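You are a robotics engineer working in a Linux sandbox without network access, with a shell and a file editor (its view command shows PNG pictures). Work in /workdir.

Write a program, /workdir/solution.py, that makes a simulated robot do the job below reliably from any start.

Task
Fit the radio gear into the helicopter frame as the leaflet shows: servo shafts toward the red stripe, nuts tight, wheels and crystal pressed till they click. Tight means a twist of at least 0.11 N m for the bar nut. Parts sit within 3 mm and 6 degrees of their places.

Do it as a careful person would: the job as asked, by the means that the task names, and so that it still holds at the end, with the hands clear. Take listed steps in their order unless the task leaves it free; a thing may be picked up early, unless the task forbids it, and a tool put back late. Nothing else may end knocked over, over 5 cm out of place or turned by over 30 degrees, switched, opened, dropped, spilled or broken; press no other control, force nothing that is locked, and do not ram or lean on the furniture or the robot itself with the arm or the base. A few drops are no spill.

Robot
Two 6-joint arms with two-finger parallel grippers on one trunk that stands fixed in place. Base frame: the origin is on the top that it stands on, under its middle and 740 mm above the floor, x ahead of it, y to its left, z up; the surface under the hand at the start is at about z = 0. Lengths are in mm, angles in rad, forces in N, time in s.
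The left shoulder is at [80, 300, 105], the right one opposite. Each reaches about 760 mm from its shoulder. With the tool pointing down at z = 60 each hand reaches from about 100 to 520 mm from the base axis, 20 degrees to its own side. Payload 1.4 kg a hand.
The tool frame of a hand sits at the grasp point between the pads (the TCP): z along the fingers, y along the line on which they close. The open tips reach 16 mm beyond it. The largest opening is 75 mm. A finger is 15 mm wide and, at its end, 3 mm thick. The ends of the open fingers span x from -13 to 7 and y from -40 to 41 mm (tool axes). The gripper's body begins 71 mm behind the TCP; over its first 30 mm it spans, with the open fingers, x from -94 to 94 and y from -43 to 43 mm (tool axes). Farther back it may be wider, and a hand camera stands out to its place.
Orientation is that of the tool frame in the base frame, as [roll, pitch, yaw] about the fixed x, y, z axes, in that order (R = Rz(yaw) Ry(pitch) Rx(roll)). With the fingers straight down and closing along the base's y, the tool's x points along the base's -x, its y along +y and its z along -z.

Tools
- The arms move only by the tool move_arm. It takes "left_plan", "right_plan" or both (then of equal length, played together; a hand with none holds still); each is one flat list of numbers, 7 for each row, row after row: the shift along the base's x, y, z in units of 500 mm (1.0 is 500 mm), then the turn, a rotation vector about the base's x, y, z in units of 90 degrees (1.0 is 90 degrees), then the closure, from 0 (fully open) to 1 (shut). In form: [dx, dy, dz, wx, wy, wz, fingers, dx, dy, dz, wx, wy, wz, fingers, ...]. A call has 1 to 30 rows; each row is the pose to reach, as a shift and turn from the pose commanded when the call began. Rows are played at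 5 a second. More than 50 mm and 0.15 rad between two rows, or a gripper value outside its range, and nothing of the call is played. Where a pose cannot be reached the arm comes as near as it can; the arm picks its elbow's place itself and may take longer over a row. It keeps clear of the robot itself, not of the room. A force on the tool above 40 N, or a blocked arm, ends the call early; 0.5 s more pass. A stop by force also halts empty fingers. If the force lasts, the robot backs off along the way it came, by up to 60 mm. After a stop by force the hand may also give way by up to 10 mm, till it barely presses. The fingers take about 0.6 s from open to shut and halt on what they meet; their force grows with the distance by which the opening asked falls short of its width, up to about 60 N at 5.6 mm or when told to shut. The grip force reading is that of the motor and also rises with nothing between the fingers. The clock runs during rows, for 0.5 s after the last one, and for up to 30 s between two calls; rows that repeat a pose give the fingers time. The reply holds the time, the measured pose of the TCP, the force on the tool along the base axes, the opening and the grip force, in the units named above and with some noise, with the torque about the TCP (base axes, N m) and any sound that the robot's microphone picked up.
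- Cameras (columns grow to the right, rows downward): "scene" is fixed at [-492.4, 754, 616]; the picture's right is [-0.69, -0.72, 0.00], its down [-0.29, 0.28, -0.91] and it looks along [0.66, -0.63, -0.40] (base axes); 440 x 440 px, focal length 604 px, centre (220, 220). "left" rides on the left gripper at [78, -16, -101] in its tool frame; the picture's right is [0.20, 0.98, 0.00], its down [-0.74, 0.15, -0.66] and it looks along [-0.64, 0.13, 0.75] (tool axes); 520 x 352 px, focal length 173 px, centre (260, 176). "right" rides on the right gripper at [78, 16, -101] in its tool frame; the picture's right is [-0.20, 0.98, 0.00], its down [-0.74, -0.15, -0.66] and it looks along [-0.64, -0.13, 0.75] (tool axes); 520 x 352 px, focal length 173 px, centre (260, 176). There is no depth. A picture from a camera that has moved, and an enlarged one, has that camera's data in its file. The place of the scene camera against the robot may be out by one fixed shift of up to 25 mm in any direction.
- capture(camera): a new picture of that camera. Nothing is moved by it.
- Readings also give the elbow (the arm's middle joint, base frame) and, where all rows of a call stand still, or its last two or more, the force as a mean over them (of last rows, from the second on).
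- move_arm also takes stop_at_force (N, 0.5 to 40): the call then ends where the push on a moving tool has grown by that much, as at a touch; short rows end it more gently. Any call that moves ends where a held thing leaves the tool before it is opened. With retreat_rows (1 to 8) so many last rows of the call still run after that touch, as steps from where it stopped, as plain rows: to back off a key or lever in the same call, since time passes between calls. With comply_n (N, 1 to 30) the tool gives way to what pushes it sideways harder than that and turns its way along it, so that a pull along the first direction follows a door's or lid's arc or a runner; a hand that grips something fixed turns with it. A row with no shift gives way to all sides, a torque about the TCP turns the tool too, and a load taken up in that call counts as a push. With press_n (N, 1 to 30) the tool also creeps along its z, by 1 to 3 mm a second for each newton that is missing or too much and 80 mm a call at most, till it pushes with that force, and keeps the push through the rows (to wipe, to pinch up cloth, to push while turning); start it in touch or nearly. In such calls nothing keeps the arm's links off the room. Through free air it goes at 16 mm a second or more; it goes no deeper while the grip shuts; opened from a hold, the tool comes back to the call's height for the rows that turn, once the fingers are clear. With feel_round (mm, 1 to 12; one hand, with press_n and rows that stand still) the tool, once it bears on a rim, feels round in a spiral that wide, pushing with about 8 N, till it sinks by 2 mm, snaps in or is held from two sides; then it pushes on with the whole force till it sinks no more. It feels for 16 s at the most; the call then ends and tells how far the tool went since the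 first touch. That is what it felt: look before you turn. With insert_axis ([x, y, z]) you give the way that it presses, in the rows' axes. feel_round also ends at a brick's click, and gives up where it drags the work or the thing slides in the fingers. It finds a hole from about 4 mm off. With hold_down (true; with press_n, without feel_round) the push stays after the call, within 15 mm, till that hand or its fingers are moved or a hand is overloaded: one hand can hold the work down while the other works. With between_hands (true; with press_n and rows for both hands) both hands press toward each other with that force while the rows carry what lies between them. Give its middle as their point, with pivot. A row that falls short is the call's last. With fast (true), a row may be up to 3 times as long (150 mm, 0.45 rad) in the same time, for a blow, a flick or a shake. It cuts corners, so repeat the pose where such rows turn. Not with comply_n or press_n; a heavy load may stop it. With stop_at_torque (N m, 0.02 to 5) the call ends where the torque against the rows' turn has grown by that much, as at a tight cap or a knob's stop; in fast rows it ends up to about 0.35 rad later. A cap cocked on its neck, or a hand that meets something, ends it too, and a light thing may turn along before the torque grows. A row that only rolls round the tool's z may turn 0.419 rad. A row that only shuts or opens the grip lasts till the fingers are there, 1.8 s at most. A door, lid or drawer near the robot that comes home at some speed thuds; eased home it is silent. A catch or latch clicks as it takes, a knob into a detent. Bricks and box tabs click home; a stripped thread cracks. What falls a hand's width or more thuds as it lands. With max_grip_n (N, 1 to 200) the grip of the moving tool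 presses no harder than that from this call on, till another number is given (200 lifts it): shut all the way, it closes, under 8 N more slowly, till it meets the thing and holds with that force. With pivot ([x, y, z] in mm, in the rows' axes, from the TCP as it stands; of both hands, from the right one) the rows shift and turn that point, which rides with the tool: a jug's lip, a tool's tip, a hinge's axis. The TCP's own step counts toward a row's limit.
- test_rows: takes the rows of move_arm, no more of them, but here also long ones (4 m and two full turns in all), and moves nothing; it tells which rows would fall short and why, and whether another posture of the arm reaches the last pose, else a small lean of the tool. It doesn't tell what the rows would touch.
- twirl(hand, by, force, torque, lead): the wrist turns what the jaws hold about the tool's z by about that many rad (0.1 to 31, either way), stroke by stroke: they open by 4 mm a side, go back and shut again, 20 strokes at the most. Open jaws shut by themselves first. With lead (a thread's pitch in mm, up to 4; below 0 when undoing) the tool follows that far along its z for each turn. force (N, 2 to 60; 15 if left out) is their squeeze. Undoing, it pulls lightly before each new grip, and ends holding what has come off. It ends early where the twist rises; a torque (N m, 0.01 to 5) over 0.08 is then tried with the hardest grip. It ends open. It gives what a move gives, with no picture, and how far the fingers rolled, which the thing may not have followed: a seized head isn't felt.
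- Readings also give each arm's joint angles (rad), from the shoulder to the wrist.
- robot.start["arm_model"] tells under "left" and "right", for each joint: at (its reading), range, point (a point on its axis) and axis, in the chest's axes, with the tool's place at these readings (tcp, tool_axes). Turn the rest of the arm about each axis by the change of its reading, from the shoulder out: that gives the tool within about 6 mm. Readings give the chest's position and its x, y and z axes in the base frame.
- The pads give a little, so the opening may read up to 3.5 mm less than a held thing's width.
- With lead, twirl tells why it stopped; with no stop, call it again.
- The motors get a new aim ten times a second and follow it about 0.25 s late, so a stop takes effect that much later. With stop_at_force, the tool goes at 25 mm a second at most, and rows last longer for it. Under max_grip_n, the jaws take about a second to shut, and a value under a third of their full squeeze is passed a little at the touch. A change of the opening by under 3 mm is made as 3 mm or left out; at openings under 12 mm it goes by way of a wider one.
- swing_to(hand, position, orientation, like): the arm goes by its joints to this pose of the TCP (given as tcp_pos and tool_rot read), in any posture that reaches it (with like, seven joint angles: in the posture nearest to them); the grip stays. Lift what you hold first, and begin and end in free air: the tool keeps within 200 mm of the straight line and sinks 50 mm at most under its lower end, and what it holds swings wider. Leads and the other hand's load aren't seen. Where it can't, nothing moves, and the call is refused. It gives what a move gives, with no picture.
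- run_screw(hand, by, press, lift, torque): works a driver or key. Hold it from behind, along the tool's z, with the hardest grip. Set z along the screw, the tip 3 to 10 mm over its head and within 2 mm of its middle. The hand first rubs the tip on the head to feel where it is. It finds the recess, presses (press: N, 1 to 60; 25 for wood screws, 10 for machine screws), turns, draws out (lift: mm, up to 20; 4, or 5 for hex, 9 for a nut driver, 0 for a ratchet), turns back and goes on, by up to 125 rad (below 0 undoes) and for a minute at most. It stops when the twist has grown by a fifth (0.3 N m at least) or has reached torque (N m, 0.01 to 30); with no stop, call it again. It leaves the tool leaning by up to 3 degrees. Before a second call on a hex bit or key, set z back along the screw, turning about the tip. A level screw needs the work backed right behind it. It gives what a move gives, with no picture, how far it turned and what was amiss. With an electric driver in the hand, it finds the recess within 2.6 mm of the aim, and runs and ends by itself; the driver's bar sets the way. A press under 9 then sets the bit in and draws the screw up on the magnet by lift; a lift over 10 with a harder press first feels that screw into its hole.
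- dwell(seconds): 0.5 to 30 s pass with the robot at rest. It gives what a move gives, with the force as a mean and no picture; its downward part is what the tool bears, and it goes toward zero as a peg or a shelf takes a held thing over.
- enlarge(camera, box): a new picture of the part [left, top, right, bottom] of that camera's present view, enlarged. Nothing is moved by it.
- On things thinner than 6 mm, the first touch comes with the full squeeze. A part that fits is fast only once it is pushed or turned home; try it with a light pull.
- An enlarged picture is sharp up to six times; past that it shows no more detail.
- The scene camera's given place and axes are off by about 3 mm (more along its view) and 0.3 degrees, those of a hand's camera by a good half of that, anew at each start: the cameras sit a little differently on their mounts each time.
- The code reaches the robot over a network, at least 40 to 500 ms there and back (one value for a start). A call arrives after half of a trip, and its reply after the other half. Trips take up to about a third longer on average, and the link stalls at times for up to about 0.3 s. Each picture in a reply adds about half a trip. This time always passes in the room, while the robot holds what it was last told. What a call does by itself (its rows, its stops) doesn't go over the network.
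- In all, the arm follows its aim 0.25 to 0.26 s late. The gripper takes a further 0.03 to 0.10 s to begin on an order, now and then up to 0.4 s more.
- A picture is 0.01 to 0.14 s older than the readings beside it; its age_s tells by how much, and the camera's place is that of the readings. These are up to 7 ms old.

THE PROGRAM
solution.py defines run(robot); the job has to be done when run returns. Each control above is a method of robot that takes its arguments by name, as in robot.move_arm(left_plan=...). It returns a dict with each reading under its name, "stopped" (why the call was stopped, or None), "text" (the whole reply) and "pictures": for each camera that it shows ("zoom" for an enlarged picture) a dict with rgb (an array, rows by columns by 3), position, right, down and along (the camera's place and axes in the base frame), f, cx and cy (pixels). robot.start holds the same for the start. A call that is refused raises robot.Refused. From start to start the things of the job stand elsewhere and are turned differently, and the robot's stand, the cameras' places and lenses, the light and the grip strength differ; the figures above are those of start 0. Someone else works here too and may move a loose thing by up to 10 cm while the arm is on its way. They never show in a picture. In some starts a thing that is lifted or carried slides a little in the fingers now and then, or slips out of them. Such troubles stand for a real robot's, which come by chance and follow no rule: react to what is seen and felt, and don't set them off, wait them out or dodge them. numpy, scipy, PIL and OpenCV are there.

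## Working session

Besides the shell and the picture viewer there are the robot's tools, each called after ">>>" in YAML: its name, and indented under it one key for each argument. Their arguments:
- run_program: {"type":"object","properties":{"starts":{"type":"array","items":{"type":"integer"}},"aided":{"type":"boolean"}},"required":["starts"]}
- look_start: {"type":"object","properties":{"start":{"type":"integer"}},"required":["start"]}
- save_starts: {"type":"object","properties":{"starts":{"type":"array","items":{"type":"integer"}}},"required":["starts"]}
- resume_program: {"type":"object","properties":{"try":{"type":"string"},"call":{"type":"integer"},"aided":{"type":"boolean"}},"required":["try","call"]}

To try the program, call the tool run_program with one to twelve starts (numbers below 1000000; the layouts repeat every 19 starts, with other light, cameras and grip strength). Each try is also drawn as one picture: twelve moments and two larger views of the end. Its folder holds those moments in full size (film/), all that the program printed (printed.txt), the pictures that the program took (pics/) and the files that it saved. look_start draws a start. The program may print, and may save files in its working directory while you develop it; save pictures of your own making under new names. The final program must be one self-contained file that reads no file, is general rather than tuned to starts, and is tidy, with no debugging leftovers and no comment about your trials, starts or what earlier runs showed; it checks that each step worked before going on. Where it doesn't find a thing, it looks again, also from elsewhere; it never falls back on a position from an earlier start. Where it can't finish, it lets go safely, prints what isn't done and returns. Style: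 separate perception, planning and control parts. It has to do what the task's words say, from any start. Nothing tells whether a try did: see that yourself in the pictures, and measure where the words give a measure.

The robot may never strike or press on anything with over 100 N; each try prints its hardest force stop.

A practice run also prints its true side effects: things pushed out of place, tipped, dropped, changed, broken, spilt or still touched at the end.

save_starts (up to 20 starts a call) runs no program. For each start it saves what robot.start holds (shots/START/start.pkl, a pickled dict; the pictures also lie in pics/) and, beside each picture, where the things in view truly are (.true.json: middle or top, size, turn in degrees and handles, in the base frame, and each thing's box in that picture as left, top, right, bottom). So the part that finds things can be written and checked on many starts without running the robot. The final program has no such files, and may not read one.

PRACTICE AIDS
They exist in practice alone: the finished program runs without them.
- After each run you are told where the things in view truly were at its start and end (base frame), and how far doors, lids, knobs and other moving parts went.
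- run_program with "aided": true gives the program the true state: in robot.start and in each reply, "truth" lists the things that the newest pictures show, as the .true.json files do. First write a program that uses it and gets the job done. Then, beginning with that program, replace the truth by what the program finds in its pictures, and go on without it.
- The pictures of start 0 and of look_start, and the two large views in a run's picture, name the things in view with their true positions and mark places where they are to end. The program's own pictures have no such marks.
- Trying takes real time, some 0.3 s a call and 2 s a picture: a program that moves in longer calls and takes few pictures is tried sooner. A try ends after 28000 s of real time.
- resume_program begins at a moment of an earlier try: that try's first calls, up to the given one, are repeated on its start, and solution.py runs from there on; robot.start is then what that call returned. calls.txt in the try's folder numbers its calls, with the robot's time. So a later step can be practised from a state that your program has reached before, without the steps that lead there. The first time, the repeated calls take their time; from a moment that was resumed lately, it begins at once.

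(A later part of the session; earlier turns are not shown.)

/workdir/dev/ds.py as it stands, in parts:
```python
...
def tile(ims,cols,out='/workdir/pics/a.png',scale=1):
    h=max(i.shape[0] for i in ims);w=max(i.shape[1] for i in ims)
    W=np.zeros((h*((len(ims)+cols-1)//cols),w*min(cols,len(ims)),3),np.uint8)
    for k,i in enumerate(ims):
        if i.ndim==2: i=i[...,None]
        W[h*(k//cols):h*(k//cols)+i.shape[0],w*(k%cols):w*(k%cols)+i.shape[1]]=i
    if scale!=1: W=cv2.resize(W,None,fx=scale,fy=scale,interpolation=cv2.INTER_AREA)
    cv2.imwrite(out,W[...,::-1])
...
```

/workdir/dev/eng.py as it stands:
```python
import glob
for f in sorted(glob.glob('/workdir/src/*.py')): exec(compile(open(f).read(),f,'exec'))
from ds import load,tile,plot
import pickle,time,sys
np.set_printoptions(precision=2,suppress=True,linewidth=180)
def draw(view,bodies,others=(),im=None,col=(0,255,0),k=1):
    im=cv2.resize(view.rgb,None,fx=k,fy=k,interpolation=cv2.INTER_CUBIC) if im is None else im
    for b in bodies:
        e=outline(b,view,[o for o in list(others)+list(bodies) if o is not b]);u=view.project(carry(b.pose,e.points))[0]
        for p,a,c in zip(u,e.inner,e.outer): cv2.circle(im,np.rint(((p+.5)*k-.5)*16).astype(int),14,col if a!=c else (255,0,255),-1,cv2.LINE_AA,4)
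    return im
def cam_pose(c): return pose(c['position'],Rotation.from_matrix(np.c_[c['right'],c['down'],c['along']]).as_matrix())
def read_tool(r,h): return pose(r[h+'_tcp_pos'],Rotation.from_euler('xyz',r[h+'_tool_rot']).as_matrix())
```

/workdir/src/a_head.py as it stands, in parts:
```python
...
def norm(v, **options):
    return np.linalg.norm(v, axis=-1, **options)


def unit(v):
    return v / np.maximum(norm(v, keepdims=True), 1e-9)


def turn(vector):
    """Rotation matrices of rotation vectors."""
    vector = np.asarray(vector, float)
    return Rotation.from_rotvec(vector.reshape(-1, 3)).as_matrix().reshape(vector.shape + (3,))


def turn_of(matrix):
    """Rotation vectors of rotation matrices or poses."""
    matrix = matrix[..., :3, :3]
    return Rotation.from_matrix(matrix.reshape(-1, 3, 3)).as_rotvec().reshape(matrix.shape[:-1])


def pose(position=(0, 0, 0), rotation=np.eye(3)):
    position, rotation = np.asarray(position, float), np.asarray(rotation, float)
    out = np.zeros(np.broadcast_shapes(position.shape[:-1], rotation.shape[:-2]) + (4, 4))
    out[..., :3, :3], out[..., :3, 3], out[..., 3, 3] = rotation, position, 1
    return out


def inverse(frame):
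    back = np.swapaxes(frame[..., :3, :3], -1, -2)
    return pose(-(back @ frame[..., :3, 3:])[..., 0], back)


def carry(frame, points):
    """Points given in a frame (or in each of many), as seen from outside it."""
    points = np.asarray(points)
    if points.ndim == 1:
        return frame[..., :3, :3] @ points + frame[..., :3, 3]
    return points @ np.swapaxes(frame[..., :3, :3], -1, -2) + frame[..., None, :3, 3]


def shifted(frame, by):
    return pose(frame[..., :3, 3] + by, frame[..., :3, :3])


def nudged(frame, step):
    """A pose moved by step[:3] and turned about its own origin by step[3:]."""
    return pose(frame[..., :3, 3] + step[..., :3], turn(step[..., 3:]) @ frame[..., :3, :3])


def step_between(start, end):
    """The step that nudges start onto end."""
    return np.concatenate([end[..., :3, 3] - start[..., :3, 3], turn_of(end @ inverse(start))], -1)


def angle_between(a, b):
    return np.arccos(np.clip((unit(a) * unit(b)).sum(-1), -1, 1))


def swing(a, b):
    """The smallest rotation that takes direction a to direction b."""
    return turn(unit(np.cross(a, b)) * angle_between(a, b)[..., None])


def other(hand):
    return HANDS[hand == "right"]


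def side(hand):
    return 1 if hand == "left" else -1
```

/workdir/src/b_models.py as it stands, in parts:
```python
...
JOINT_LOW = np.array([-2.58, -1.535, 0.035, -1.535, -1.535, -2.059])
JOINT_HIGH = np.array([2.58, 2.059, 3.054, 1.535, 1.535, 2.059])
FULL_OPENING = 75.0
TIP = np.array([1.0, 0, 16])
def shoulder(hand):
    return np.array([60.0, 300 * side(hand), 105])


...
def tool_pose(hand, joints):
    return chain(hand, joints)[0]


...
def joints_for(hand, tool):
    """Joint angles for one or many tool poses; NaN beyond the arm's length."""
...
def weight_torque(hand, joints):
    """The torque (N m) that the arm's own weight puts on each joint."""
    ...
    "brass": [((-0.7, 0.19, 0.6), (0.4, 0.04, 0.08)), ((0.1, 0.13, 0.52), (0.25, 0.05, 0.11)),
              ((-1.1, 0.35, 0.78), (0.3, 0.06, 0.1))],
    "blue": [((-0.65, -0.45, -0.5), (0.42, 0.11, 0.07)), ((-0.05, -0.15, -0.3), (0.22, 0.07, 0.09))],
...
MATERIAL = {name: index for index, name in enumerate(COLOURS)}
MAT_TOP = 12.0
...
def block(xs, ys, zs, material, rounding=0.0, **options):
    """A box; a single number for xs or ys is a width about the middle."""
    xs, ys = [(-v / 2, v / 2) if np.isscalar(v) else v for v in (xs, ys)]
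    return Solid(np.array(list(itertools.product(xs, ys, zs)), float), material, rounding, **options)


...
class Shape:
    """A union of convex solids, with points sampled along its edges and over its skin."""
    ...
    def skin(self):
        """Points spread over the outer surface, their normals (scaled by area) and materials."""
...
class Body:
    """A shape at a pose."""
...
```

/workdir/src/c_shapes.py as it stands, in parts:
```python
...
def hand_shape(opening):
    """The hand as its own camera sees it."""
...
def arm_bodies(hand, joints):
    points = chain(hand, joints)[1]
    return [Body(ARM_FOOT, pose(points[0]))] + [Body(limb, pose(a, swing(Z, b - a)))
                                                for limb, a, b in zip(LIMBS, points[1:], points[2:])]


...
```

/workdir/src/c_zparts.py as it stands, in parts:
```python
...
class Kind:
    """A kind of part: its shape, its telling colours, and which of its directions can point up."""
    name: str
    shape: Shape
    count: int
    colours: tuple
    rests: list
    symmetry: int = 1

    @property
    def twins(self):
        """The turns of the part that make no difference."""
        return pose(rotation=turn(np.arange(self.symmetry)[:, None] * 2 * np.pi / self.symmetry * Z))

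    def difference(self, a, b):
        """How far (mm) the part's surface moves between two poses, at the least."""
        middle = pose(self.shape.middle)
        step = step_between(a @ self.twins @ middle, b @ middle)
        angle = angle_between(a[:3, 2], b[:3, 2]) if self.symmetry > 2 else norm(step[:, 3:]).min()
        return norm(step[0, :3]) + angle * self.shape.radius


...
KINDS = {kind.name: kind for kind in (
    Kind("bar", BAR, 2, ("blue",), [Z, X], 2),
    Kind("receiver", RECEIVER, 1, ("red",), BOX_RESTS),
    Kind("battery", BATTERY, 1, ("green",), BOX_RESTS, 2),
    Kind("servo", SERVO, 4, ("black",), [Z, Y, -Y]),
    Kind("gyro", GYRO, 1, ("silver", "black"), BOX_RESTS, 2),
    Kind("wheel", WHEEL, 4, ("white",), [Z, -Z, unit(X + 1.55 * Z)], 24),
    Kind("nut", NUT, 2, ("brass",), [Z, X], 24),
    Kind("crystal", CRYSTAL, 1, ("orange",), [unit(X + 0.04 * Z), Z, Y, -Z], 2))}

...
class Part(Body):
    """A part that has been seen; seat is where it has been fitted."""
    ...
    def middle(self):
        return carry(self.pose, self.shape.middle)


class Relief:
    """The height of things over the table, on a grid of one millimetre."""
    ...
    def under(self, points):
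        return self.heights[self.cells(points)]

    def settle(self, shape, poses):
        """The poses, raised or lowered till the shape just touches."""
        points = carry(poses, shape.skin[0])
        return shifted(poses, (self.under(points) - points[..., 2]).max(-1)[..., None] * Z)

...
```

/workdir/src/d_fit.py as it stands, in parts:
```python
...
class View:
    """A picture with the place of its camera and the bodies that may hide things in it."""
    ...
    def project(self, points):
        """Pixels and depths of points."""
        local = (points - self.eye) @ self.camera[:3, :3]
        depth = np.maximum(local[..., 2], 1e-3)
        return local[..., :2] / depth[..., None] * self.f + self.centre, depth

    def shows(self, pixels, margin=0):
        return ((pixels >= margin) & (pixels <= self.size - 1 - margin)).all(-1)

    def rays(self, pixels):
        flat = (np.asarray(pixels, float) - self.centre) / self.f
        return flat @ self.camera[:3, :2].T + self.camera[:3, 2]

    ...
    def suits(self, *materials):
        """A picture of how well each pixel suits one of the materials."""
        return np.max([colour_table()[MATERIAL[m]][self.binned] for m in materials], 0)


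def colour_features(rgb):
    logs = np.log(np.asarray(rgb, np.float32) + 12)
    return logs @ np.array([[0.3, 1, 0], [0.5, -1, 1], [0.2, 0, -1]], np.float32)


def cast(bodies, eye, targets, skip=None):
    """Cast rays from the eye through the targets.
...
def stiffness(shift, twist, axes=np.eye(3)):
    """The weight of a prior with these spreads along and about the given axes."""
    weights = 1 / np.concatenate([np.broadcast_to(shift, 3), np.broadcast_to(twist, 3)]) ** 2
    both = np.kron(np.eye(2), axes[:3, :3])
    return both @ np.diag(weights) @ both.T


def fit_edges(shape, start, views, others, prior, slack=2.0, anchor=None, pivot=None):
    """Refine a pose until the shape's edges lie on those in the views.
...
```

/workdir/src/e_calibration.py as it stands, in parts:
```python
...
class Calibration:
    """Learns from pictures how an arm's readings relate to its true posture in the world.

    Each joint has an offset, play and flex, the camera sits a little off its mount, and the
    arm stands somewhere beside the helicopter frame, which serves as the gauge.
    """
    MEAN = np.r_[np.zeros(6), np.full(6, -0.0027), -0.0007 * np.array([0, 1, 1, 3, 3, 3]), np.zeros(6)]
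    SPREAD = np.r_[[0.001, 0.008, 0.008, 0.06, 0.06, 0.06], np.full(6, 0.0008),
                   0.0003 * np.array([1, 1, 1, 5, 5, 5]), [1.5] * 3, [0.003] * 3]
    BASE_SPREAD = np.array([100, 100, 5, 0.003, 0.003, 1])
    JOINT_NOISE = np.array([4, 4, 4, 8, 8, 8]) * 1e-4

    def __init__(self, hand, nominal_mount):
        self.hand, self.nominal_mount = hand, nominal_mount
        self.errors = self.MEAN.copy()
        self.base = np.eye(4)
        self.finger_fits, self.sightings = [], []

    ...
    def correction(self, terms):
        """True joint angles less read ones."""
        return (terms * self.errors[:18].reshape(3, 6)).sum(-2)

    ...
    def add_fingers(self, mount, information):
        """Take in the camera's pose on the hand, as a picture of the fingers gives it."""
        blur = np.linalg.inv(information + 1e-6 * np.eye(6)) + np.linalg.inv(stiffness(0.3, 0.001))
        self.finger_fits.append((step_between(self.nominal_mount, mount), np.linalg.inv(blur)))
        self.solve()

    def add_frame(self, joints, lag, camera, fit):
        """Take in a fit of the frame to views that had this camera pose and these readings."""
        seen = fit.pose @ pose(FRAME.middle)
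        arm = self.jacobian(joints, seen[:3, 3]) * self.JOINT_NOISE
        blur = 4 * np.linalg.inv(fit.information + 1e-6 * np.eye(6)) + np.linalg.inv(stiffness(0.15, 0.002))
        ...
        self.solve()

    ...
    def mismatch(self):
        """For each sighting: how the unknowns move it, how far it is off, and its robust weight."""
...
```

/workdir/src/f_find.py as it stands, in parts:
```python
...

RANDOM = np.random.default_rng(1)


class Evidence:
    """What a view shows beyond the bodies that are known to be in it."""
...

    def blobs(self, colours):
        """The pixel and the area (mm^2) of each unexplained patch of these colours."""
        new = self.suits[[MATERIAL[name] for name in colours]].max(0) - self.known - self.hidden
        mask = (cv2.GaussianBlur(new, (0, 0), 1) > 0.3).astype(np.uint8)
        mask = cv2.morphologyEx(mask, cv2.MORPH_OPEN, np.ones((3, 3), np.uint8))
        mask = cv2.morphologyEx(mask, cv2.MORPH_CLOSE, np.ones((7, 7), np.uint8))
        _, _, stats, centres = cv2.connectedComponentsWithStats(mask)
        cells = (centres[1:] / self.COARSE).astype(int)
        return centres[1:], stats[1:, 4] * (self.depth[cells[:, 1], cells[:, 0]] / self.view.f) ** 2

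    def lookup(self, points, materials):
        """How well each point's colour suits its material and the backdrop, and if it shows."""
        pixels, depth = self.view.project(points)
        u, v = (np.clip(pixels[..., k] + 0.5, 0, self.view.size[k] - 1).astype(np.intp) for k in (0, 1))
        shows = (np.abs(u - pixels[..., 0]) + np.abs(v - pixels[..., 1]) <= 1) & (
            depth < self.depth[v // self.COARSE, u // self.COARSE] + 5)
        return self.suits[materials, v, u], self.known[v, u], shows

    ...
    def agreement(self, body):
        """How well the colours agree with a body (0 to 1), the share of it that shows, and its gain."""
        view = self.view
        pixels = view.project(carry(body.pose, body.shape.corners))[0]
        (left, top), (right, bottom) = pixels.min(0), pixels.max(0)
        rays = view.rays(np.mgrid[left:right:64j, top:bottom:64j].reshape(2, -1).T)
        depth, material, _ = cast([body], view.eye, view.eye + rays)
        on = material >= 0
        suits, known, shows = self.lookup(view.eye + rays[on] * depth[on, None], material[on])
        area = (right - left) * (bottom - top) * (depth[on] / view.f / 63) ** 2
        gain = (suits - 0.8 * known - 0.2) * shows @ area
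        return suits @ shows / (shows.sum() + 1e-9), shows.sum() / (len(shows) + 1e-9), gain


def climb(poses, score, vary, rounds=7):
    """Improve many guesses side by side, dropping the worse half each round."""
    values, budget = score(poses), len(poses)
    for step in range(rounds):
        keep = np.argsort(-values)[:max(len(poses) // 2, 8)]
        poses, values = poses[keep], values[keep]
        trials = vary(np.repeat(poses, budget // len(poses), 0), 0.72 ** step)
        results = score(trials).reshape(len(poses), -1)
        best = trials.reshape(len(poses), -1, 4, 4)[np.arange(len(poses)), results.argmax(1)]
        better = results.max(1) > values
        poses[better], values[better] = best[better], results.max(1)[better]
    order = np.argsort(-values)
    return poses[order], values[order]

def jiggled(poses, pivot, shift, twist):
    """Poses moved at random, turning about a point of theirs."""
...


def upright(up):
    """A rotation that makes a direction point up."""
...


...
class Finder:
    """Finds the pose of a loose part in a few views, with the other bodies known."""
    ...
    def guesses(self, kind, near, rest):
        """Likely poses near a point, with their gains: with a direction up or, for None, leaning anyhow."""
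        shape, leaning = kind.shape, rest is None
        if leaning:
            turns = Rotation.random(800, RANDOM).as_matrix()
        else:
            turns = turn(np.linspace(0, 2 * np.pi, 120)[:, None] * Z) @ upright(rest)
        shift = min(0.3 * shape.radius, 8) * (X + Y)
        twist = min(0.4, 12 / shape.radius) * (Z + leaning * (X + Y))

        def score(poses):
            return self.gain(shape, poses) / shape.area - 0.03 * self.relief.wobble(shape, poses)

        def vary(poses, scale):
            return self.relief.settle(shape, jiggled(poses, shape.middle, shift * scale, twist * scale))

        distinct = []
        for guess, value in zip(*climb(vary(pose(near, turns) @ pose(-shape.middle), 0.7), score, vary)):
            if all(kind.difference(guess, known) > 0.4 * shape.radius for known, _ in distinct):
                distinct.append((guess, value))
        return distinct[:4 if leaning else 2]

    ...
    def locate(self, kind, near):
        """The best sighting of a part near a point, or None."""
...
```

```bash
cd /workdir && python3 - <<'E'
p='src/f_find.py';s=open(p).read()
a=s.index('    def blobs(');b=s.index('    def lookup(')
s=s[:a]+'''    def spots(self, kind, ground):
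        """Places, with strengths, where a patch of a part's colours and size is unexplained."""
        new = self.suits[[MATERIAL[name] for name in kind.colours]].max(0) - self.known - self.hidden
        points = BENCH + (ground.under(BENCH) + np.ptp(kind.shape.corners, 0).min() * 0.7)[..., None] * Z
        heat = cv2.remap(np.maximum(new, 0), self.view.project(points)[0].astype(np.float32), None, cv2.INTER_LINEAR)
        width = kind.patch / BENCH_PITCH
        heat = cv2.GaussianBlur(heat, (0, 0), 0.25 * width) - cv2.GaussianBlur(heat, (0, 0), 0.9 * width)
        peaks = (heat > 0.15) & (heat == cv2.dilate(heat, np.ones((2 * round(0.7 * width) + 1,) * 2)))
        return list(zip(heat[peaks], points[peaks]))

    def explains(self, points):
        """Whether the view sees past each point onto something that is known."""
        clear = cv2.erode(cv2.blur(self.known, (5, 5)), np.ones((3, 3))) * (1 - self.hidden)
        pixels, depth = self.view.project(points)
        pixels = pixels.astype(np.float32)
        return (cv2.remap(clear, pixels, None, cv2.INTER_NEAREST) > 0.45) & (
            depth < cv2.remap(self.depth, pixels / self.COARSE, None, cv2.INTER_NEAREST))

'''+s[b:]
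s+='''def mat_colour_in(rgb):
    """The colour of the mat: the bluest of the bright, nearly grey areas."""
    features = colour_features(cv2.GaussianBlur(rgb, (0, 0), 2)[::3, ::3]).reshape(-1, 3)
    bright = features[features[:, 0] > np.percentile(features[:, 0], 90) - 0.5]
    grey = bright[norm(bright[:, 1:]) <= max(0.18, np.percentile(norm(bright[:, 1:]), 5))]
    warmth = grey[:, 1:].sum(1)
    return np.median(grey[warmth <= np.percentile(warmth, 8) + 0.015], 0)


def fit_frame(views, start, others, slack, prior):
    """Fit the helicopter frame's edges, from a guess of where it appears to be."""
    return fit_edges(FRAME, start, views, [Body(GROUND, shifted(start, -8 * Z)), *others], prior, slack)


def find_frame(views, guesses, shift, twist):
    """The best fit of the frame that is reached from these guesses of its pose."""
    evidence = [Evidence(view, []) for view in views]
    for seen in evidence:
        seen.known = np.maximum(seen.suits[MATERIAL["mat"]], seen.suits[MATERIAL["wood"]] / 2)
        seen.suits[MATERIAL["red"]] *= 4
    poses, _ = climb(guesses, lambda poses: sum(seen.gain(FRAME, poses) for seen in evidence),
                     lambda poses, scale: jiggled(poses, FRAME.middle, shift * scale, twist * scale), 9)
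    best = None
    for guess in [*poses[:4], *jiggled(poses, FRAME.middle, [4] * 3, [0.02] * 3)]:
        fit = fit_frame(views, guess, [], 5, stiffness(8, 0.04))
        if best is None or fit.support > best.support:
            best = fit_frame(views, fit.pose, [], 2, stiffness(8, 0.04))
        if best.support > 0.8:
            break
    return best


'''
s=s.replace("RANDOM = np.random.default_rng(1)\n","""RANDOM = np.random.default_rng(1)
BENCH_PITCH = 2.5
BENCH = np.stack([*np.mgrid[-490:135:BENCH_PITCH, -410:350:BENCH_PITCH], np.zeros((250, 304))], -1)
""")
open(p,'w').write(s)
p='src/c_zparts.py';s=open(p).read()
s=s.replace("    colours: tuple\n","    colours: tuple\n    patch: float\n").replace("its telling colours, and which","its telling patch of colour, and which")
for c,w in (('("blue",)',18),('("red",)',36),('("green",)',38),('("black",)',34),('("silver", "black")',38),('("white",)',20),('("brass",)',18),('("orange",)',11)): s=s.replace(c+',',c+', %d,'%w)
open(p,'w').write(s)
p='src/b_models.py';s=open(p).read()
s=s.replace("((-1.1, 0.35, 0.78), (0.3, 0.06, 0.1))],","((-1.1, 0.35, 0.78), (0.3, 0.06, 0.1)), ((0.35, 0.03, 0.22), (0.12, 0.04, 0.12))],")
open(p,'w').write(s)
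p='src/e_calibration.py';s=open(p).read()
s=s.replace("MEAN = np.r_[np.zeros(6),","MEAN = np.r_[[0, -0.005, 0, 0, 0, 0],").replace("[100, 100, 5, 0.003, 0.003, 1]","[100, 100, 6, 0.005, 0.005, 1]")
open(p,'w').write(s+'\n')
E
cat > src/g_scene.py <<'E'
class Scene:
    """What is known of the bench: the fixtures, the parts, and how high anything else may be."""
    LEVELS = np.array([5, 14, 25, 40, 55, 70, 90, 110, 130])
    PITCH = 5

    def __init__(self, robot_bodies):
        self.parts = []
        self.fixtures = [Body(shape, np.eye(4)) for shape in (FRAME, GROUND, HOLDER, LEAFLET)]
        self.ground = Relief(self.fixtures + robot_bodies)
        cells = np.stack(np.mgrid[:Relief.SIZE[0]:self.PITCH, :Relief.SIZE[1]:self.PITCH], -1)
        self.grid = np.dstack([cells + Relief.CORNER + self.PITCH // 2, np.zeros(cells.shape[:2])])
        self.unseen = np.where(self.ground.under(self.grid) > 0, 0, self.LEVELS[-1]).astype(np.float32)

    def others(self, part=None):
        return [known for known in self.parts if known is not part]

    def bodies(self, without=None):
        return self.fixtures + self.others(without)

    def relief(self, without=None):
        return Relief(self.others(without), self.ground)

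    def finder(self, views, without=None):
        return Finder(views, self.bodies(without), self.relief(without))

    def of_kind(self, kind):
        return [part for part in self.parts if part.kind is kind]

    def missing(self):
        return [kind for kind in KINDS.values() if len(self.of_kind(kind)) < kind.count]

    def carve(self, evidence):
        """Lower the height of the unknown wherever a view sees through it."""
        for level in self.LEVELS[:-1]:
            clear = evidence.explains(self.grid + level * Z) & (self.unseen > level)
            self.unseen[clear] = level if level > self.LEVELS[0] else 0

    def clutter(self):
        """Heights of things that are neither fixtures nor parts, on the grid of a relief."""
        solid = cv2.morphologyEx(self.unseen, cv2.MORPH_OPEN, np.ones((5, 5)))
        return cv2.resize(solid, Relief.SIZE[::-1], interpolation=cv2.INTER_NEAREST)


E
cat > src/h_plan.py <<'E'
# ======================================================================================
# Planning: room for the hand, paths and viewpoints
# ======================================================================================

@lru_cache(32)
def finger_points(opening):
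    """Points over the two fingers, closest together at the tips."""
    points = []
    for z in (16, 12, 7, 1, -6, -14, -24, -35, -46, -56):
        front, rear, inner, back = (np.interp(-z, -FINGER[:, 0], FINGER[:, k]) for k in (1, 2, 3, 4))
        for share in np.linspace(0, 1, 4 if z > 0 else 6):
            x = front + 1 + share * (rear - front - 1)
            points += [(x, inner, z), (x, back + share * (inner + 3 - back), z)]
    points = np.array(points) + opening / 2 * Y
    return np.vstack([points, points * [1, -1, 1]])


BODY_POINTS = np.vstack([HAND_BODY.corners, HAND_BODY.skin[0][:150]])


def strain(joints):
    """A cost for postures near the joints' limits or the arm's full stretch; infinite beyond."""
    room = np.minimum(joints - JOINT_LOW, JOINT_HIGH - joints)
    cost = (np.maximum(1 - room / 0.25, 0) ** 2).sum(-1)
    return np.where(room.min(-1) > 0.06, cost, np.inf)


class Space:
    """The room that a hand has among the things on the bench."""

    def __init__(self, relief, clutter, other_hand):
        self.relief, self.other_hand = relief, other_hand
        self.tight, self.roomy, self.wide = (self.grown(relief.heights, by) for by in (1, 4, 12))
        self.clutter = self.grown(clutter, 4)

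    @staticmethod
    def grown(heights, by):
        kernel = cv2.MORPH_ELLIPSE if by < 5 else cv2.MORPH_RECT
        return cv2.dilate(heights, cv2.getStructuringElement(kernel, (2 * by + 1,) * 2))

    def gaps(self, points, *maps):
        cells = self.relief.cells(points)
        return [(points[..., 2] - heights[cells]).min(-1) for heights in maps]

    def headroom(self, tools, opening, load=()):
        """How far (mm) the hand and its load are above everything, with a wide berth."""
        points = carry(tools, np.vstack([BODY_POINTS, finger_points(round(opening))[::3], *load]))
        apart = norm(points[..., :2] - self.other_hand[:2]).min(-1) > 100
        return np.where(apart, np.minimum(*self.gaps(points, self.wide, self.clutter)), -np.inf)

    def crowding(self, tools, opening):
        """A cost for working this close to things; infinite where the hand would meet one."""
        tight, roomy, soft = self.gaps(carry(tools, finger_points(round(opening))), self.tight, self.roomy, self.clutter)
        body = carry(tools, BODY_POINTS)
        near, wide, brushing = self.gaps(body, self.roomy, self.wide, self.clutter)
        cost = (np.clip(-roomy / 4, 0, 1) + np.clip(1 - wide / 12, 0, 1.5) ** 2
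                + np.maximum(-np.minimum(soft, brushing), 0) / 8)
        apart = norm(body[..., :2] - self.other_hand[:2]).min(-1) > 110
        return np.where((tight > -0.3) & (near > 3) & apart, cost, np.inf)


def plan_path(calibration, space, start, end, opening, load=(), berth=25):
    """Postures from one to another, raised at the shoulder wherever the way is not clear."""
    ends = calibration.tool(np.array([start, end]))
    count = int(max(norm(ends[1, :3, 3] - ends[0, :3, 3]) / 10, np.abs(end - start).max() / 0.06)) + 3
    path = np.linspace(start, end, count)
    shares = np.linspace(0, count - 1, count)
    first, last = np.minimum(space.headroom(ends, opening, load), berth)
    wanted = np.minimum(np.minimum(first + 8 * shares, last + 8 * shares[::-1]), berth) - 1
    lifts = np.arange(0, 0.9, 0.03)
    room = space.headroom(calibration.tool(path[:, None] - lifts[:, None] * SHOULDER_JOINT), opening, load)
    needed = lifts[(room >= np.minimum(wanted, room.max(1))[:, None]).argmax(1)]
    raised = (needed - 0.02 * np.abs(shares[:, None] - shares)).max(1)
    return np.vstack([start, path - raised[:, None] * SHOULDER_JOINT, end])


class Viewpoints:
    """Random reachable postures from which a hand's camera has a target above its fingers."""

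    def __init__(self, calibration, targets, distances, elevations, count=1500):
        targets = np.reshape(targets, (-1, 3))
        self.targets = targets[RANDOM.integers(len(targets), size=count)]
        azimuth, roll = RANDOM.uniform(0, 2 * np.pi, (2, count, 1))
        gaze = turn(azimuth * Z) @ turn((90 + RANDOM.uniform(*elevations, (count, 1))) * DEG * Y) @ turn(roll * Z)
        in_picture = RANDOM.uniform([-0.45, -0.65, 1], [0.45, -0.35, 1], (count, 3))
        eyes = self.targets - gaze[..., 2] * RANDOM.uniform(*distances, (count, 1))
        cameras = pose(eyes, gaze @ swing(in_picture, Z))
        tools = cameras @ inverse(calibration.mount)
        joints = calibration.joints(tools)
        good = strain(joints) < 0.5
        self.targets, self.cameras, self.tools, self.joints = (a[good] for a in (self.targets, cameras, tools, joints))
        self.eyes = self.cameras[:, :3, 3]

    def best(self, cost, space, opening, load=(), bodies=()):
        """The cheapest posture that is clear of things and has a free line of sight, or None."""
        for k in np.argsort(cost):
            if space.headroom(self.tools[k], opening, load) > 25:
                if (cast(bodies, self.eyes[k], self.targets[k] + 6 * COMPASS + 3 * Z)[0] > 0.97).mean() > 0.8:
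                    return self.joints[k]
        return None


def in_plain_view(cameras, points):
    """Whether each camera has each point near, below it and clear of its fingers."""
    local = carry(inverse(cameras), points)
    away = norm(local)
    flat = local[..., :2] / np.maximum(local[..., 2:], 1e-3)
    steep = cameras[..., 2:3, 3] - points[:, 2] > 0.62 * away
    return steep & (away < 430) & (np.abs(flat[..., 0]) < 1.35) & (np.abs(flat[..., 1] + 0.55) < 0.38)


E
cat > src/i_control.py <<'E'
# ======================================================================================
# Control: the soft joints and the cameras
# ======================================================================================

class Setback(Exception):
    """A step did not go as planned."""


class Friction:
    """Learns how far each joint comes to rest behind its aim, by the way that it was moving."""
    MEAN = np.array([[0, 0, 7, 0], [0, 0, 3, 2.4], [0, 0, 8, 2.4], [0, 0, 14, 2], [0, 0, 14, 0], [0, 0, 12, 0]]) * 1e-3
    SPREAD = np.array([3, 1, 3, 1]) * 1e-3
    NOISE = 2e-3

    def __init__(self, hand):
        self.hand = hand
        self.weights = self.MEAN.copy()
        self.doubt = np.tile(np.diag(self.SPREAD ** 2), (6, 1, 1))

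    def terms(self, joints, ways):
        torque = weight_torque(self.hand, joints)
        return np.stack([np.ones(6), torque, ways * np.ones(6), ways * np.abs(torque)], 1)

    def lag(self, joints, ways):
        return (self.terms(joints, ways) * self.weights).sum(1)

    def learn(self, joints, ways, lag):
        for j, row in enumerate(self.terms(joints, ways)):
            if ways[j]:
                self.doubt[j] += np.diag(0.1 * self.SPREAD) ** 2
                gain = self.doubt[j] @ row / (row @ self.doubt[j] @ row + self.NOISE ** 2)
                self.weights[j] += gain * np.clip(lag[j] - row @ self.weights[j], -0.008, 0.008)
                self.doubt[j] -= np.outer(gain, row @ self.doubt[j])


def picture_pose(picture):
    axes = np.transpose([picture["right"], picture["down"], picture["along"]])
    return pose(picture["position"], turn(turn_of(axes)))


class Arm:
    """One arm.  Its aim is what the motors are told; its joints are where it truly is."""

    def __init__(self, robot, hand):
        self.robot, self.hand = robot, hand
        self.reply = robot.dwell(seconds=0.5)
        self.lens = robot.capture(camera=hand)["pictures"][hand]
        self.calibration = Calibration(hand, inverse(self.read_pose) @ picture_pose(self.lens))
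        self.friction = Friction(hand)
        self.read = joints_for(hand, self.read_pose)
        self.aim = self.read.copy()
        self.asked_opening = FULL_OPENING
        self.held, self.grip = None, None
        self.mat_colour = PLAIN_MAT

    def reading(self, name):
        return np.asarray(self.reply[f"{self.hand}_{name}"], float)

    @property
    def read_pose(self):
        return pose(self.reading("tcp_pos"), Rotation.from_euler("xyz", self.reading("tool_rot")).as_matrix())

    @property
    def opening(self):
        return float(self.reading("width"))

    @property
    def joints(self):
        return self.read + self.calibration.correction(self.calibration.terms(self.read, self.aim - self.read))

    @property
    def tool(self):
        return self.calibration.tool(self.joints)

    @property
    def load(self):
        """Points of the held part in the tool's axes, as a list of none or one array."""
        return [carry(self.grip, self.held.shape.skin[0][:50])] if self.held else []

    def bodies(self):
        base = self.calibration.base
        return [Body(body.shape, base @ body.pose) for body in arm_bodies(self.hand, self.joints)]

    def aim_for(self, joints, ways):
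        """The aim that brings the joints to rest here when they come moving in these ways."""
        lag = self.friction.lag(joints, ways)
        return joints + lag - self.calibration.correction(self.calibration.terms(joints, lag))

    def note(self, reply):
        self.reply = reply
        self.read = joints_for(self.hand, self.read_pose)

    def play(self, aims, opening=None, **options):
        """Send these aims as rows."""
        openings = np.broadcast_to(self.asked_opening if opening is None else opening, len(aims))
        for first in range(0, len(aims), 30):
            part = np.asarray(aims[first:first + 30])
            steps = step_between(tool_pose(self.hand, self.aim), tool_pose(self.hand, part))
            closure = np.clip(1 - openings[first:first + 30] / FULL_OPENING, 0, 1)
            rows = np.c_[steps[:, :3] / 500, steps[:, 3:] / (90 * DEG), closure]
            self.note(self.robot.move_arm(**{f"{self.hand}_plan": rows.ravel().tolist()}, **options))
            self.aim, self.asked_opening = part[-1], openings[-1]
            if self.reply["stopped"]:
                self.aim = self.read.copy()
                raise Setback(self.reply["stopped"])

    def anchor(self):
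        """Give the motors an aim outright, so that it is known again; for free air only."""
        self.aim = self.read + self.friction.lag(self.read, 0)
        tool = tool_pose(self.hand, self.aim)
        self.note(self.robot.swing_to(hand=self.hand, position=tool[:3, 3].tolist(),
                                      orientation=Rotation.from_matrix(tool[:3, :3]).as_euler("xyz").tolist()))

    def follow(self, path, pace=40.0, opening=None, **options):
        """Run along a path of postures by up to pace mm a row, easing in and out."""
        tools = tool_pose(self.hand, path)
        steps = step_between(tools[:-1], tools[1:])
        length = np.r_[0, np.cumsum(np.maximum(norm(steps[:, :3]) / pace, norm(steps[:, 3:]) / 0.12) + 1e-6)]
        count = int(np.ceil(length[-1] + 1.5))
        speed = np.minimum(np.minimum(np.arange(1, count + 1) / 2, np.arange(count, 0, -1) / 3), 1)
        marks = np.cumsum(speed) / speed.sum() * length[-1]
        postures = np.transpose([np.interp(marks, length, column) for column in path.T])
        recent = path[-1] - np.vstack([path[0], postures])[-6:][0]
        ways = np.sign(recent) * (np.abs(recent) > 0.012)
        lead = np.linspace(self.aim - path[0], self.aim_for(path[-1], ways) - path[-1], count + 1)[1:]
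        self.play(np.vstack([postures + lead, postures[-1] + lead[-1]]), opening, **options)
        self.friction.learn(self.read, ways * (np.abs(recent) > 0.04), self.aim - self.read)

    def picture(self, box=None):
        """A view from the hand's camera: all of it, or a box of it enlarged."""
        if box is None:
            picture = self.robot.capture(camera=self.hand)["pictures"][self.hand]
        else:
            picture = self.robot.enlarge(camera=self.hand, box=[int(v) for v in box])["pictures"]["zoom"]
        self.read = joints_for(self.hand, picture_pose(picture) @ inverse(self.calibration.nominal_mount))
        tool = self.tool
        view = View(picture, tool @ self.calibration.mount, self.mat_colour)
        view.blockers = [Body(hand_shape(round(2 * self.opening) / 2), tool)]
        return view

    def box_round(self, points, least=87):
        """The box of the camera's view that holds these points."""
        lens = View(self.lens, self.tool @ self.calibration.mount, self.mat_colour)
        pixels = np.clip(lens.project(points)[0], 0, lens.size)
        size = np.rint(lens.size * np.clip(((np.ptp(pixels, 0) + 4) / lens.size).max(), least / lens.size[0], 1))
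        corner = np.clip(np.rint((pixels.min(0) + pixels.max(0) - size) / 2), 0, lens.size - size)
        return [*corner, *(corner + size)]


E
cat > src/j_look.py <<'E'
# ======================================================================================
# The job: looking round
# ======================================================================================

DOWN = np.diag([-1.0, 1, -1])
CUBE = np.array(list(itertools.product((-1, 1), repeat=3)))
TILES = ([0, 0, 268, 181], [252, 0, 520, 181])
SEARCH_POINTS = BENCH[8::14, 16::14].reshape(-1, 3) + MAT_TOP * Z


def resting_posture(hand):
    heading = turn(25 * DEG * side(hand) * Z) @ turn(-35 * DEG * Y) @ DOWN
    return joints_for(hand, pose([255, 395 * side(hand), 220], heading))


class Surveyor:
    """Moves the arms through free air and keeps the scene up to date with their cameras."""

    def __init__(self, robot):
        self.arms = {hand: Arm(robot, hand) for hand in HANDS}
        self.scene = None
        self.reach = max(arm.tool[0, 3] for arm in self.arms.values()) + 85

    def space(self, arm, without=None):
        idle = self.arms[other(arm.hand)]
        resting = idle.calibration.tool(resting_posture(idle.hand))[:3, 3]
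        if self.scene is None:
            unknown = Shape([block(2000, 2000, (0, Scene.LEVELS[-1]), "wood"),
                             block((self.reach, 1000), 2000, (0, 500), "wood")])
            relief = Relief([Body(shape, arm.calibration.base) for shape in (unknown, TRUNK)])
            return Space(relief, relief.heights, resting)
        return Space(self.scene.relief(without or arm.held), self.scene.clutter(), resting)

    def travel(self, arm, joints, opening=None):
        """Bring an arm to a posture by a clear way, with the other arm at rest."""
        idle = self.arms[other(arm.hand)]
        if np.abs(idle.joints - resting_posture(idle.hand)).max() > 0.25:
            self.cross(idle, resting_posture(idle.hand))
        self.cross(arm, joints, opening)

    def cross(self, arm, joints, opening=None):
        widest = max(arm.opening, opening or 0)
        arm.follow(plan_path(arm.calibration, self.space(arm), arm.joints, joints, widest, arm.load), opening=opening)

    def view(self, arm, box=None):
        view = arm.picture(box)
        idle = self.arms[other(arm.hand)]
        view.blockers += [*arm.bodies()[:3], *idle.bodies(), Body(HAND_BODY, idle.tool),
                          Body(hand_shape(round(idle.opening)), idle.tool), Body(TRUNK, arm.calibration.base)]
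        if arm.held:
            arm.held.pose = arm.tool @ arm.grip
        return view

    def close_view(self, arm, point, radius):
        camera = arm.tool @ arm.calibration.mount
        across = COMPASS @ swing(Z, point - camera[:3, 3]).T
        return self.view(arm, arm.box_round(point + radius * across))

    def viewpoint(self, arm, targets, distances, elevations, cost):
        """Go to the best posture for a look at one of the targets; cost rates the choices."""
        choices = Viewpoints(arm.calibration, targets, distances, elevations)
        if not len(choices.joints):
            return False
        effort = np.abs(choices.joints - arm.joints).max(1) / 3 + strain(choices.joints)
        bodies = [b for b in self.scene.bodies() if norm(carry(b.pose, b.shape.middle) - targets).min() > 15] if self.scene else []
        joints = choices.best(effort + cost(choices), self.space(arm), arm.opening, arm.load, bodies)
        if joints is not None:
            self.travel(arm, joints)
        return joints is not None

    def begin(self):
        """Raise the hands, find the frame, gauge both arms on it and take stock of the bench."""
        for arm in self.arms.values():
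            arm.calibration.base = pose(-400 * X)
            raised = nudged(arm.tool, np.array([-50, 0, 80, 0, -25 * DEG, 0]))
            arm.follow(np.linspace(arm.joints, arm.calibration.joints(raised), 5))
        for arm in self.arms.values():
            self.cross(arm, resting_posture(arm.hand))
            arm.anchor()
        for arm in self.arms.values():
            self.find_frame(arm)
            self.gauge(arm)
        self.search(np.full(len(SEARCH_POINTS), 2.0), lambda: False, 10)

    def find_frame(self, arm):
        """Look ahead for the frame and put the arm's base in the frame's axes."""
        calibration = arm.calibration
        for attempt in range(8):
            ahead = carry(calibration.base, [380, 130 * (attempt % 3 - 1) * (attempt > 0) + 60, 30])
            self.viewpoint(arm, FRAME.middle if self.scene else ahead, (260, 380), (45, 70), lambda choices: 0)
            wide = self.view(arm)
            arm.mat_colour = wide.mat_colour = mat_colour_in(wide.rgb[:wide.size[1] // 2])
            spread = [35, 35, 0] if self.scene else [130, 320, 0]
            centre = np.zeros(3) if self.scene else carry(calibration.base, [420, 50, 0])
            guesses = pose(centre + RANDOM.uniform(-1, 1, (700, 3)) * spread, turn(RANDOM.normal(0, 0.2, (700, 1)) * Z))
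            rough = find_frame([wide], guesses, np.array([25, 25, 8]), np.array([0.05, 0.05, 0.15]))
            near = self.view(arm, arm.box_round(carry(rough.pose, FRAME.corners * 1.15)))
            fit = find_frame([near], np.tile(rough.pose, (100, 1, 1)), np.full(3, 12), np.full(3, 0.05))
            if fit.support > 0.72 and fit.count > 250:
                self.enter_world(arm, fit)
                return
        raise Setback("the helicopter frame was not found")

    def enter_world(self, arm, fit):
        camera = arm.tool @ arm.calibration.mount
        level = pose(fit.pose[:3, 3] * [1, 1, 0], turn(turn_of(fit.pose) * Z))
        arm.calibration.base = inverse(level) @ arm.calibration.base
        arm.calibration.add_frame(arm.read, arm.aim - arm.read, camera, fit)
        if self.scene is None:
            base = self.arms[other(arm.hand)].calibration.base = arm.calibration.base
            self.scene = Scene([Body(TRUNK, base)] + [each.bodies()[0] for each in self.arms.values()])

    def gauge(self, arm, wanted=5):
        """Calibrate an arm by looking at the frame and its own fingers in unlike postures."""
        calibration = arm.calibration

        def sameness(choices):
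            seen = np.array([joints for joints, *_ in calibration.sightings])
            return -2 * norm((choices.joints[:, None] - seen) * [1, 1.5, 1, 1.5, 1.5, 0.7]).min(1)

        for _ in range(2 * wanted):
            self.viewpoint(arm, [[0, y, DECK + 5] for y in (-70, 0, 70)], (170, 260), (52, 75), sameness)
            view = self.view(arm, arm.box_round(FRAME.corners))
            doubt = 1 / len(calibration.sightings)
            fit = fit_frame([view], np.eye(4), [], 3, stiffness(8, 0.04))
            if fit.support < 0.8:
                fit = find_frame([view], np.tile(np.eye(4), (150, 1, 1)), np.full(3, 25 * doubt), np.full(3, 0.08 * doubt))
            if fit.support > 0.72 and fit.count > 250:
                calibration.add_frame(arm.read, arm.aim - arm.read, view.camera, fit)
            if len(calibration.finger_fits) < 3:
                self.gauge_fingers(arm)
            if len(calibration.sightings) >= wanted:
                return self.gauge_colour(arm)
        raise Setback(f"the {arm.hand} arm could not be calibrated")

    def gauge_fingers(self, arm):
        tips = finger_points(round(arm.opening))
        view = arm.picture(arm.box_round(carry(arm.tool, tips[tips[:, 2] > -30] * 1.1)))
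        view.camera, view.blockers = arm.calibration.mount, []
        fit = fit_edges(hand_shape(arm.opening), np.eye(4), [view], [], stiffness(1.5, 0.003), 1.5, pivot=view.eye)
        if fit.support > 0.6:
            arm.calibration.add_fingers(inverse(fit.pose) @ view.camera, fit.information)

    def gauge_colour(self, arm):
        view = self.view(arm)
        pixels = np.mgrid[2:view.size[0]:6, 2:view.size[1]:6].reshape(2, -1).T
        on_mat = cast(self.scene.fixtures + view.blockers, view.eye, view.eye + view.rays(pixels))[1] == MATERIAL["mat"]
        if on_mat.sum() > 50:
            arm.mat_colour = np.median(colour_features(cv2.blur(view.rgb, (5, 5))[tuple(pixels[on_mat].T[::-1])]), 0)

    def search(self, interest, done, looks):
        """Scan the bench, the most interesting points first, till done() or nothing is left."""
        interest = interest * (self.scene.ground.under(SEARCH_POINTS) < 100)
        for _ in range(looks):
            wanted = np.maximum(interest, 0) ** 2
            shares = {hand: wanted * (self.nearer_hand(SEARCH_POINTS) == hand) for hand in HANDS}
            busy = max(HANDS, key=lambda hand: norm(self.arms[hand].joints - resting_posture(hand)))
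            arm = self.arms[max(HANDS, key=lambda hand: shares[hand].sum() * (8 if hand == busy else 1))]
            if done() or wanted.sum() < 4:
                return
            share = shares[arm.hand]
            targets = SEARCH_POINTS[RANDOM.choice(len(share), 100, p=share / share.sum())]

            def missed(choices):
                seen = in_plain_view(choices.cameras, SEARCH_POINTS) @ wanted
                return -4 * seen / (seen.max() + 1e-9)

            if self.viewpoint(arm, targets, (230, 340), (50, 72), missed):
                view = self.scan(arm)
                tops = SEARCH_POINTS + self.scene.ground.under(SEARCH_POINTS)[:, None] * Z
                free = cast(self.scene.fixtures + view.blockers, view.eye, tops)[0] > 1
                interest = interest - free * in_plain_view(view.camera, SEARCH_POINTS)

    def nearer_hand(self, points):
        away = [norm(points - carry(self.arms[hand].calibration.base, shoulder(hand))) for hand in HANDS]
        return np.array(HANDS)[np.argmin(away, 0)]

    def scan(self, arm):
        """Forget the loose parts that are gone from the camera's view, and take in new ones."""
        scene = self.scene
        for box in TILES:
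            view = self.view(arm, box)
            evidence = Evidence(view, scene.bodies())
            gone = [part for part in scene.others(arm.held) if part.seat is None and evidence.lacks(part)]
            if gone:
                scene.parts = [part for part in scene.parts if part not in gone]
                evidence = Evidence(view, scene.bodies())
            known = len(scene.parts)
            for kind in scene.missing():
                for _, spot in sorted(evidence.spots(kind, scene.ground), key=lambda s: -s[0])[:3 * kind.count + 1]:
                    if kind in scene.missing() and cast(scene.parts[known:], view.eye, spot[None])[2][0] < 0:
                        self.examine(arm, kind, spot, evidence)
            scene.carve(Evidence(view, scene.bodies()) if len(scene.parts) > known else evidence)
        return view

    def examine(self, arm, kind, spot, evidence):
        """Look closely at a spot if a part may be there, and add the part if it is."""
        sight = evidence.view.eye - spot
        if norm(sight) > 480 or unit(sight)[2] < 0.55 or not evidence.may_show(kind, spot, self.scene.ground):
            return
        view = self.close_view(arm, spot, 1.3 * kind.shape.radius + 8)
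        sighting = self.scene.finder([view]).locate(kind, spot)
        if sighting and sighting.sure:
            self.scene.parts.append(Part(kind.shape, sighting.pose, kind))


E
python3 - <<'E'
p='/workdir/src/f_find.py';s=open(p).read()
s=s.replace('''        return suits @ shows / (shows.sum() + 1e-9), shows.sum() / (len(shows) + 1e-9), gain
''','''        return suits @ shows / (shows.sum() + 1e-9), shows.sum() / (len(shows) + 1e-9), gain

    def lacks(self, part):
        """Whether the part's place is well in view and the part is not there."""
        if not in_plain_view(self.view.camera, part.middle[None])[0]:
            return False
        agreement, shown, _ = self.agreement(part)
        return shown > 0.7 and agreement < 0.25

    def may_show(self, kind, spot, ground):
        """A quick test of whether a part at this spot would explain much."""
        shape = kind.shape
        turns = turn(np.linspace(0, 2 * np.pi, 120)[:, None] * Z) @ upright(kind.rests[0])
        poses = jiggled(pose(spot, turns) @ pose(-shape.middle), shape.middle, 0.15 * kind.patch * (X + Y), 0 * Z)
        return self.gain(shape, poses).max() > 0.2 * shape.area
''').replace("def may_show(self, kind, spot, ground)","def may_show(self, kind, spot)")
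s=s.replace('''        distinct = []
        for guess, value in zip(*climb(vary(pose(near, turns) @ pose(-shape.middle), 0.7), score, vary)):''','''        along = RANDOM.normal(0, 0.15, (len(turns), 3)) * (shape.high - shape.low)
        distinct = []
        for guess, value in zip(*climb(vary(pose(near, turns) @ pose(along - shape.middle), 0.4), score, vary)):''')
s=s.replace('''            return self.relief.settle(shape, jiggled(poses, shape.middle, shift * scale, twist * scale))
''','''            slid = poses @ pose(RANDOM.normal(0, 0.1 * scale, (len(poses), 3)) * (shape.high - shape.low))
            return self.relief.settle(shape, jiggled(slid, shape.middle, shift * scale, twist * scale))
''').replace("shift = min(0.3 * shape.radius, 8) * (X + Y)","shift = min(0.2 * shape.radius, 6) * (X + Y)")
open(p,'w').write(s)
p='/workdir/src/j_look.py';s=open(p).read()
s=s.replace("may_show(kind, spot, self.scene.ground)","may_show(kind, spot)");open(p,'w').write(s)
p='/workdir/src/b_models.py';s=open(p).read()
s=s.replace("FULL_OPENING = 75.0","SHOULDER_JOINT = np.eye(6)[1]\nFULL_OPENING = 75.0");open(p,'w').write(s)
E
cat > dev/wrap.py <<'E'

# ---------------- dev harness ----------------
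import pickle,time,traceback,io
np.set_printoptions(precision=2,suppress=True,linewidth=200)
_NAMED={n:v for n,v in list(globals().items()) if isinstance(v,Shape)};_NAMED.update({'K'+n:k for n,k in KINDS.items()});_NAMED.update({'L%d'%i:k for i,k in enumerate(LIMBS)})
_IDS={id(v):n for n,v in _NAMED.items()};_PIC={}
class Rob:
    def __init__(s,r): s._r=r;s.n=0;s.t=0;s.start=r.start;s.Refused=r.Refused
    def __getattr__(s,name):
        def call(**k):
            s.n+=1;r=getattr(s._r,name)(**k);s.t=r.get('time_s',s.t)
            for c,p in r.get('pictures',{}).items():
                p['rgb']=np.ascontiguousarray(p['rgb'],np.uint8);_PIC[p['rgb'][::40,::40].tobytes()]=os.getcwd()+'/pics/%03d_%s.png'%(s.n,c)
            extra=[l for l in r.get('text','').split('\n') if l and not l.startswith(('time_s','left_','right_','chest'))] if 'time_s' in r else []
            if extra: log('  >',name,' | '.join(extra)[:400])
            return r
        return call
class Pk(pickle.Pickler):
    def persistent_id(s,o):
        if isinstance(o,Rob): return ('rob',)
        if isinstance(o,(Shape,Kind)) and id(o) in _IDS: return ('n',_IDS[id(o)])
        if isinstance(o,np.ndarray) and o.dtype==np.uint8 and o.ndim==3 and o[::40,::40].tobytes() in _PIC: return ('pic',_PIC[o[::40,::40].tobytes()])
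class Up(pickle.Unpickler):
    def persistent_load(s,p): return ROB if p[0]=='rob' else _NAMED[p[1]] if p[0]=='n' else np.ascontiguousarray(cv2.imread(p[1])[...,::-1])
    def find_class(s,m,n): return globals()[n] if n in globals() and not m.startswith(('numpy','scipy','builtins')) else super().find_class(m,n)
def _mk(n): return object.__new__(globals()[n])
import sys,types
_m=types.ModuleType('devmod');_m._mk=_mk;_mk.__module__='devmod';sys.modules['devmod']=_m
def _red(s,o):
    if type(o).__name__ in globals() and globals()[type(o).__name__] is type(o) and hasattr(o,'__dict__') and not isinstance(o,(Rotation,Exception)):
        return _mk,(type(o).__name__,),{k:v for k,v in vars(o).items() if k not in ('pyramid','binned')}
    return NotImplemented
Pk.reducer_override=_red
ROB=None;_LOG=None
def dump(name,o):
    if ROB is None: return
    os.makedirs('d',exist_ok=True);Pk(open('d/%04d_%s.pkl'%(ROB.n,name),'wb')).dump(o)
def undump(path): return Up(open(path,'rb')).load()
def log(*a):
    if _LOG: print('[%d %.0fs c%.0f]'%(ROB.n,ROB.t,time.process_time()),*[round(float(x),2) if isinstance(x,(float,np.floating)) else x for x in a],file=_LOG,flush=True)
def spy(cls,name,after):
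    f=getattr(cls,name) if cls else globals()[name]
    def g(*a,**k):
        r=f(*a,**k);after(r,*a,**k);return r
    setattr(cls,name,g) if cls else globals().__setitem__(name,g)
def pp(T,shape=None): return '(%.1f %.1f %.1f y%.1f t%.1f)'%(*(carry(T,shape.middle) if shape else T[:3,3]),np.arctan2(T[1,0],T[0,0])/DEG,angle_between(T[:3,2],Z)/DEG)
def mm(s): return s*[1,1,1,57.3,57.3,57.3]
def _loc(r,F,kind,near,*a,**k):
    log('locate',kind.name,len(F.views),r and (pp(r.pose,kind.shape)+' sup %.2f agr %.2f sh %.2f m %.2f %s'%(r.support,r.agreement,r.shown,r.merit,r.sure)));dump('loc_'+kind.name,(F.views,F.bodies,kind,near,r))
spy(Finder,'locate',_loc)
spy(None,'find_frame',lambda r,v,*a:(log('find_frame',pp(r.pose),r.support,r.count),dump('ff',(v,r))))
spy(Calibration,'add_frame',lambda r,c,q,l,cam,f:log('add_frame',c.hand,pp(f.pose),f.support,f.count,'res',mm(c.mismatch()[1][-1])))
FR=[]
spy(Friction,'learn',lambda r,f,q,w,l:FR.append((f.hand,ROB.n,q,w,l)))
def harness(main):
    def run(robot):
        global ROB,_LOG
        ROB=Rob(robot);_LOG=open('log.txt','w')
        try: main(ROB)
        except Exception: log(traceback.format_exc());print(traceback.format_exc()[-300:])
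        pickle.dump(FR,open('fr.pkl','wb'));log('end')
    return run
E
cat > dev/m1.py <<'E'
@harness
def run(robot):
    S=Surveyor(robot);S.begin()
    log('missing',[k.name for k in S.scene.missing()]);dump('state',S)
E
cat > build.sh <<'E'
#!/bin/bash
cd /workdir
if [ -z "$1" ]; then cat src/*.py > solution.py; else cat src/*.py dev/wrap.py "$@" > solution.py; fi
python3 -c "import runpy;runpy.run_path('solution.py')"
E
chmod +x build.sh; time ./build.sh dev/m1.py; sed -i 's#^from ds import#exec(open("/workdir/dev/wrap.py").read())\nfrom ds import#' dev/eng.py
```

```text
real	0m1.011s
user	0m0.645s
sys	0m0.141s
```

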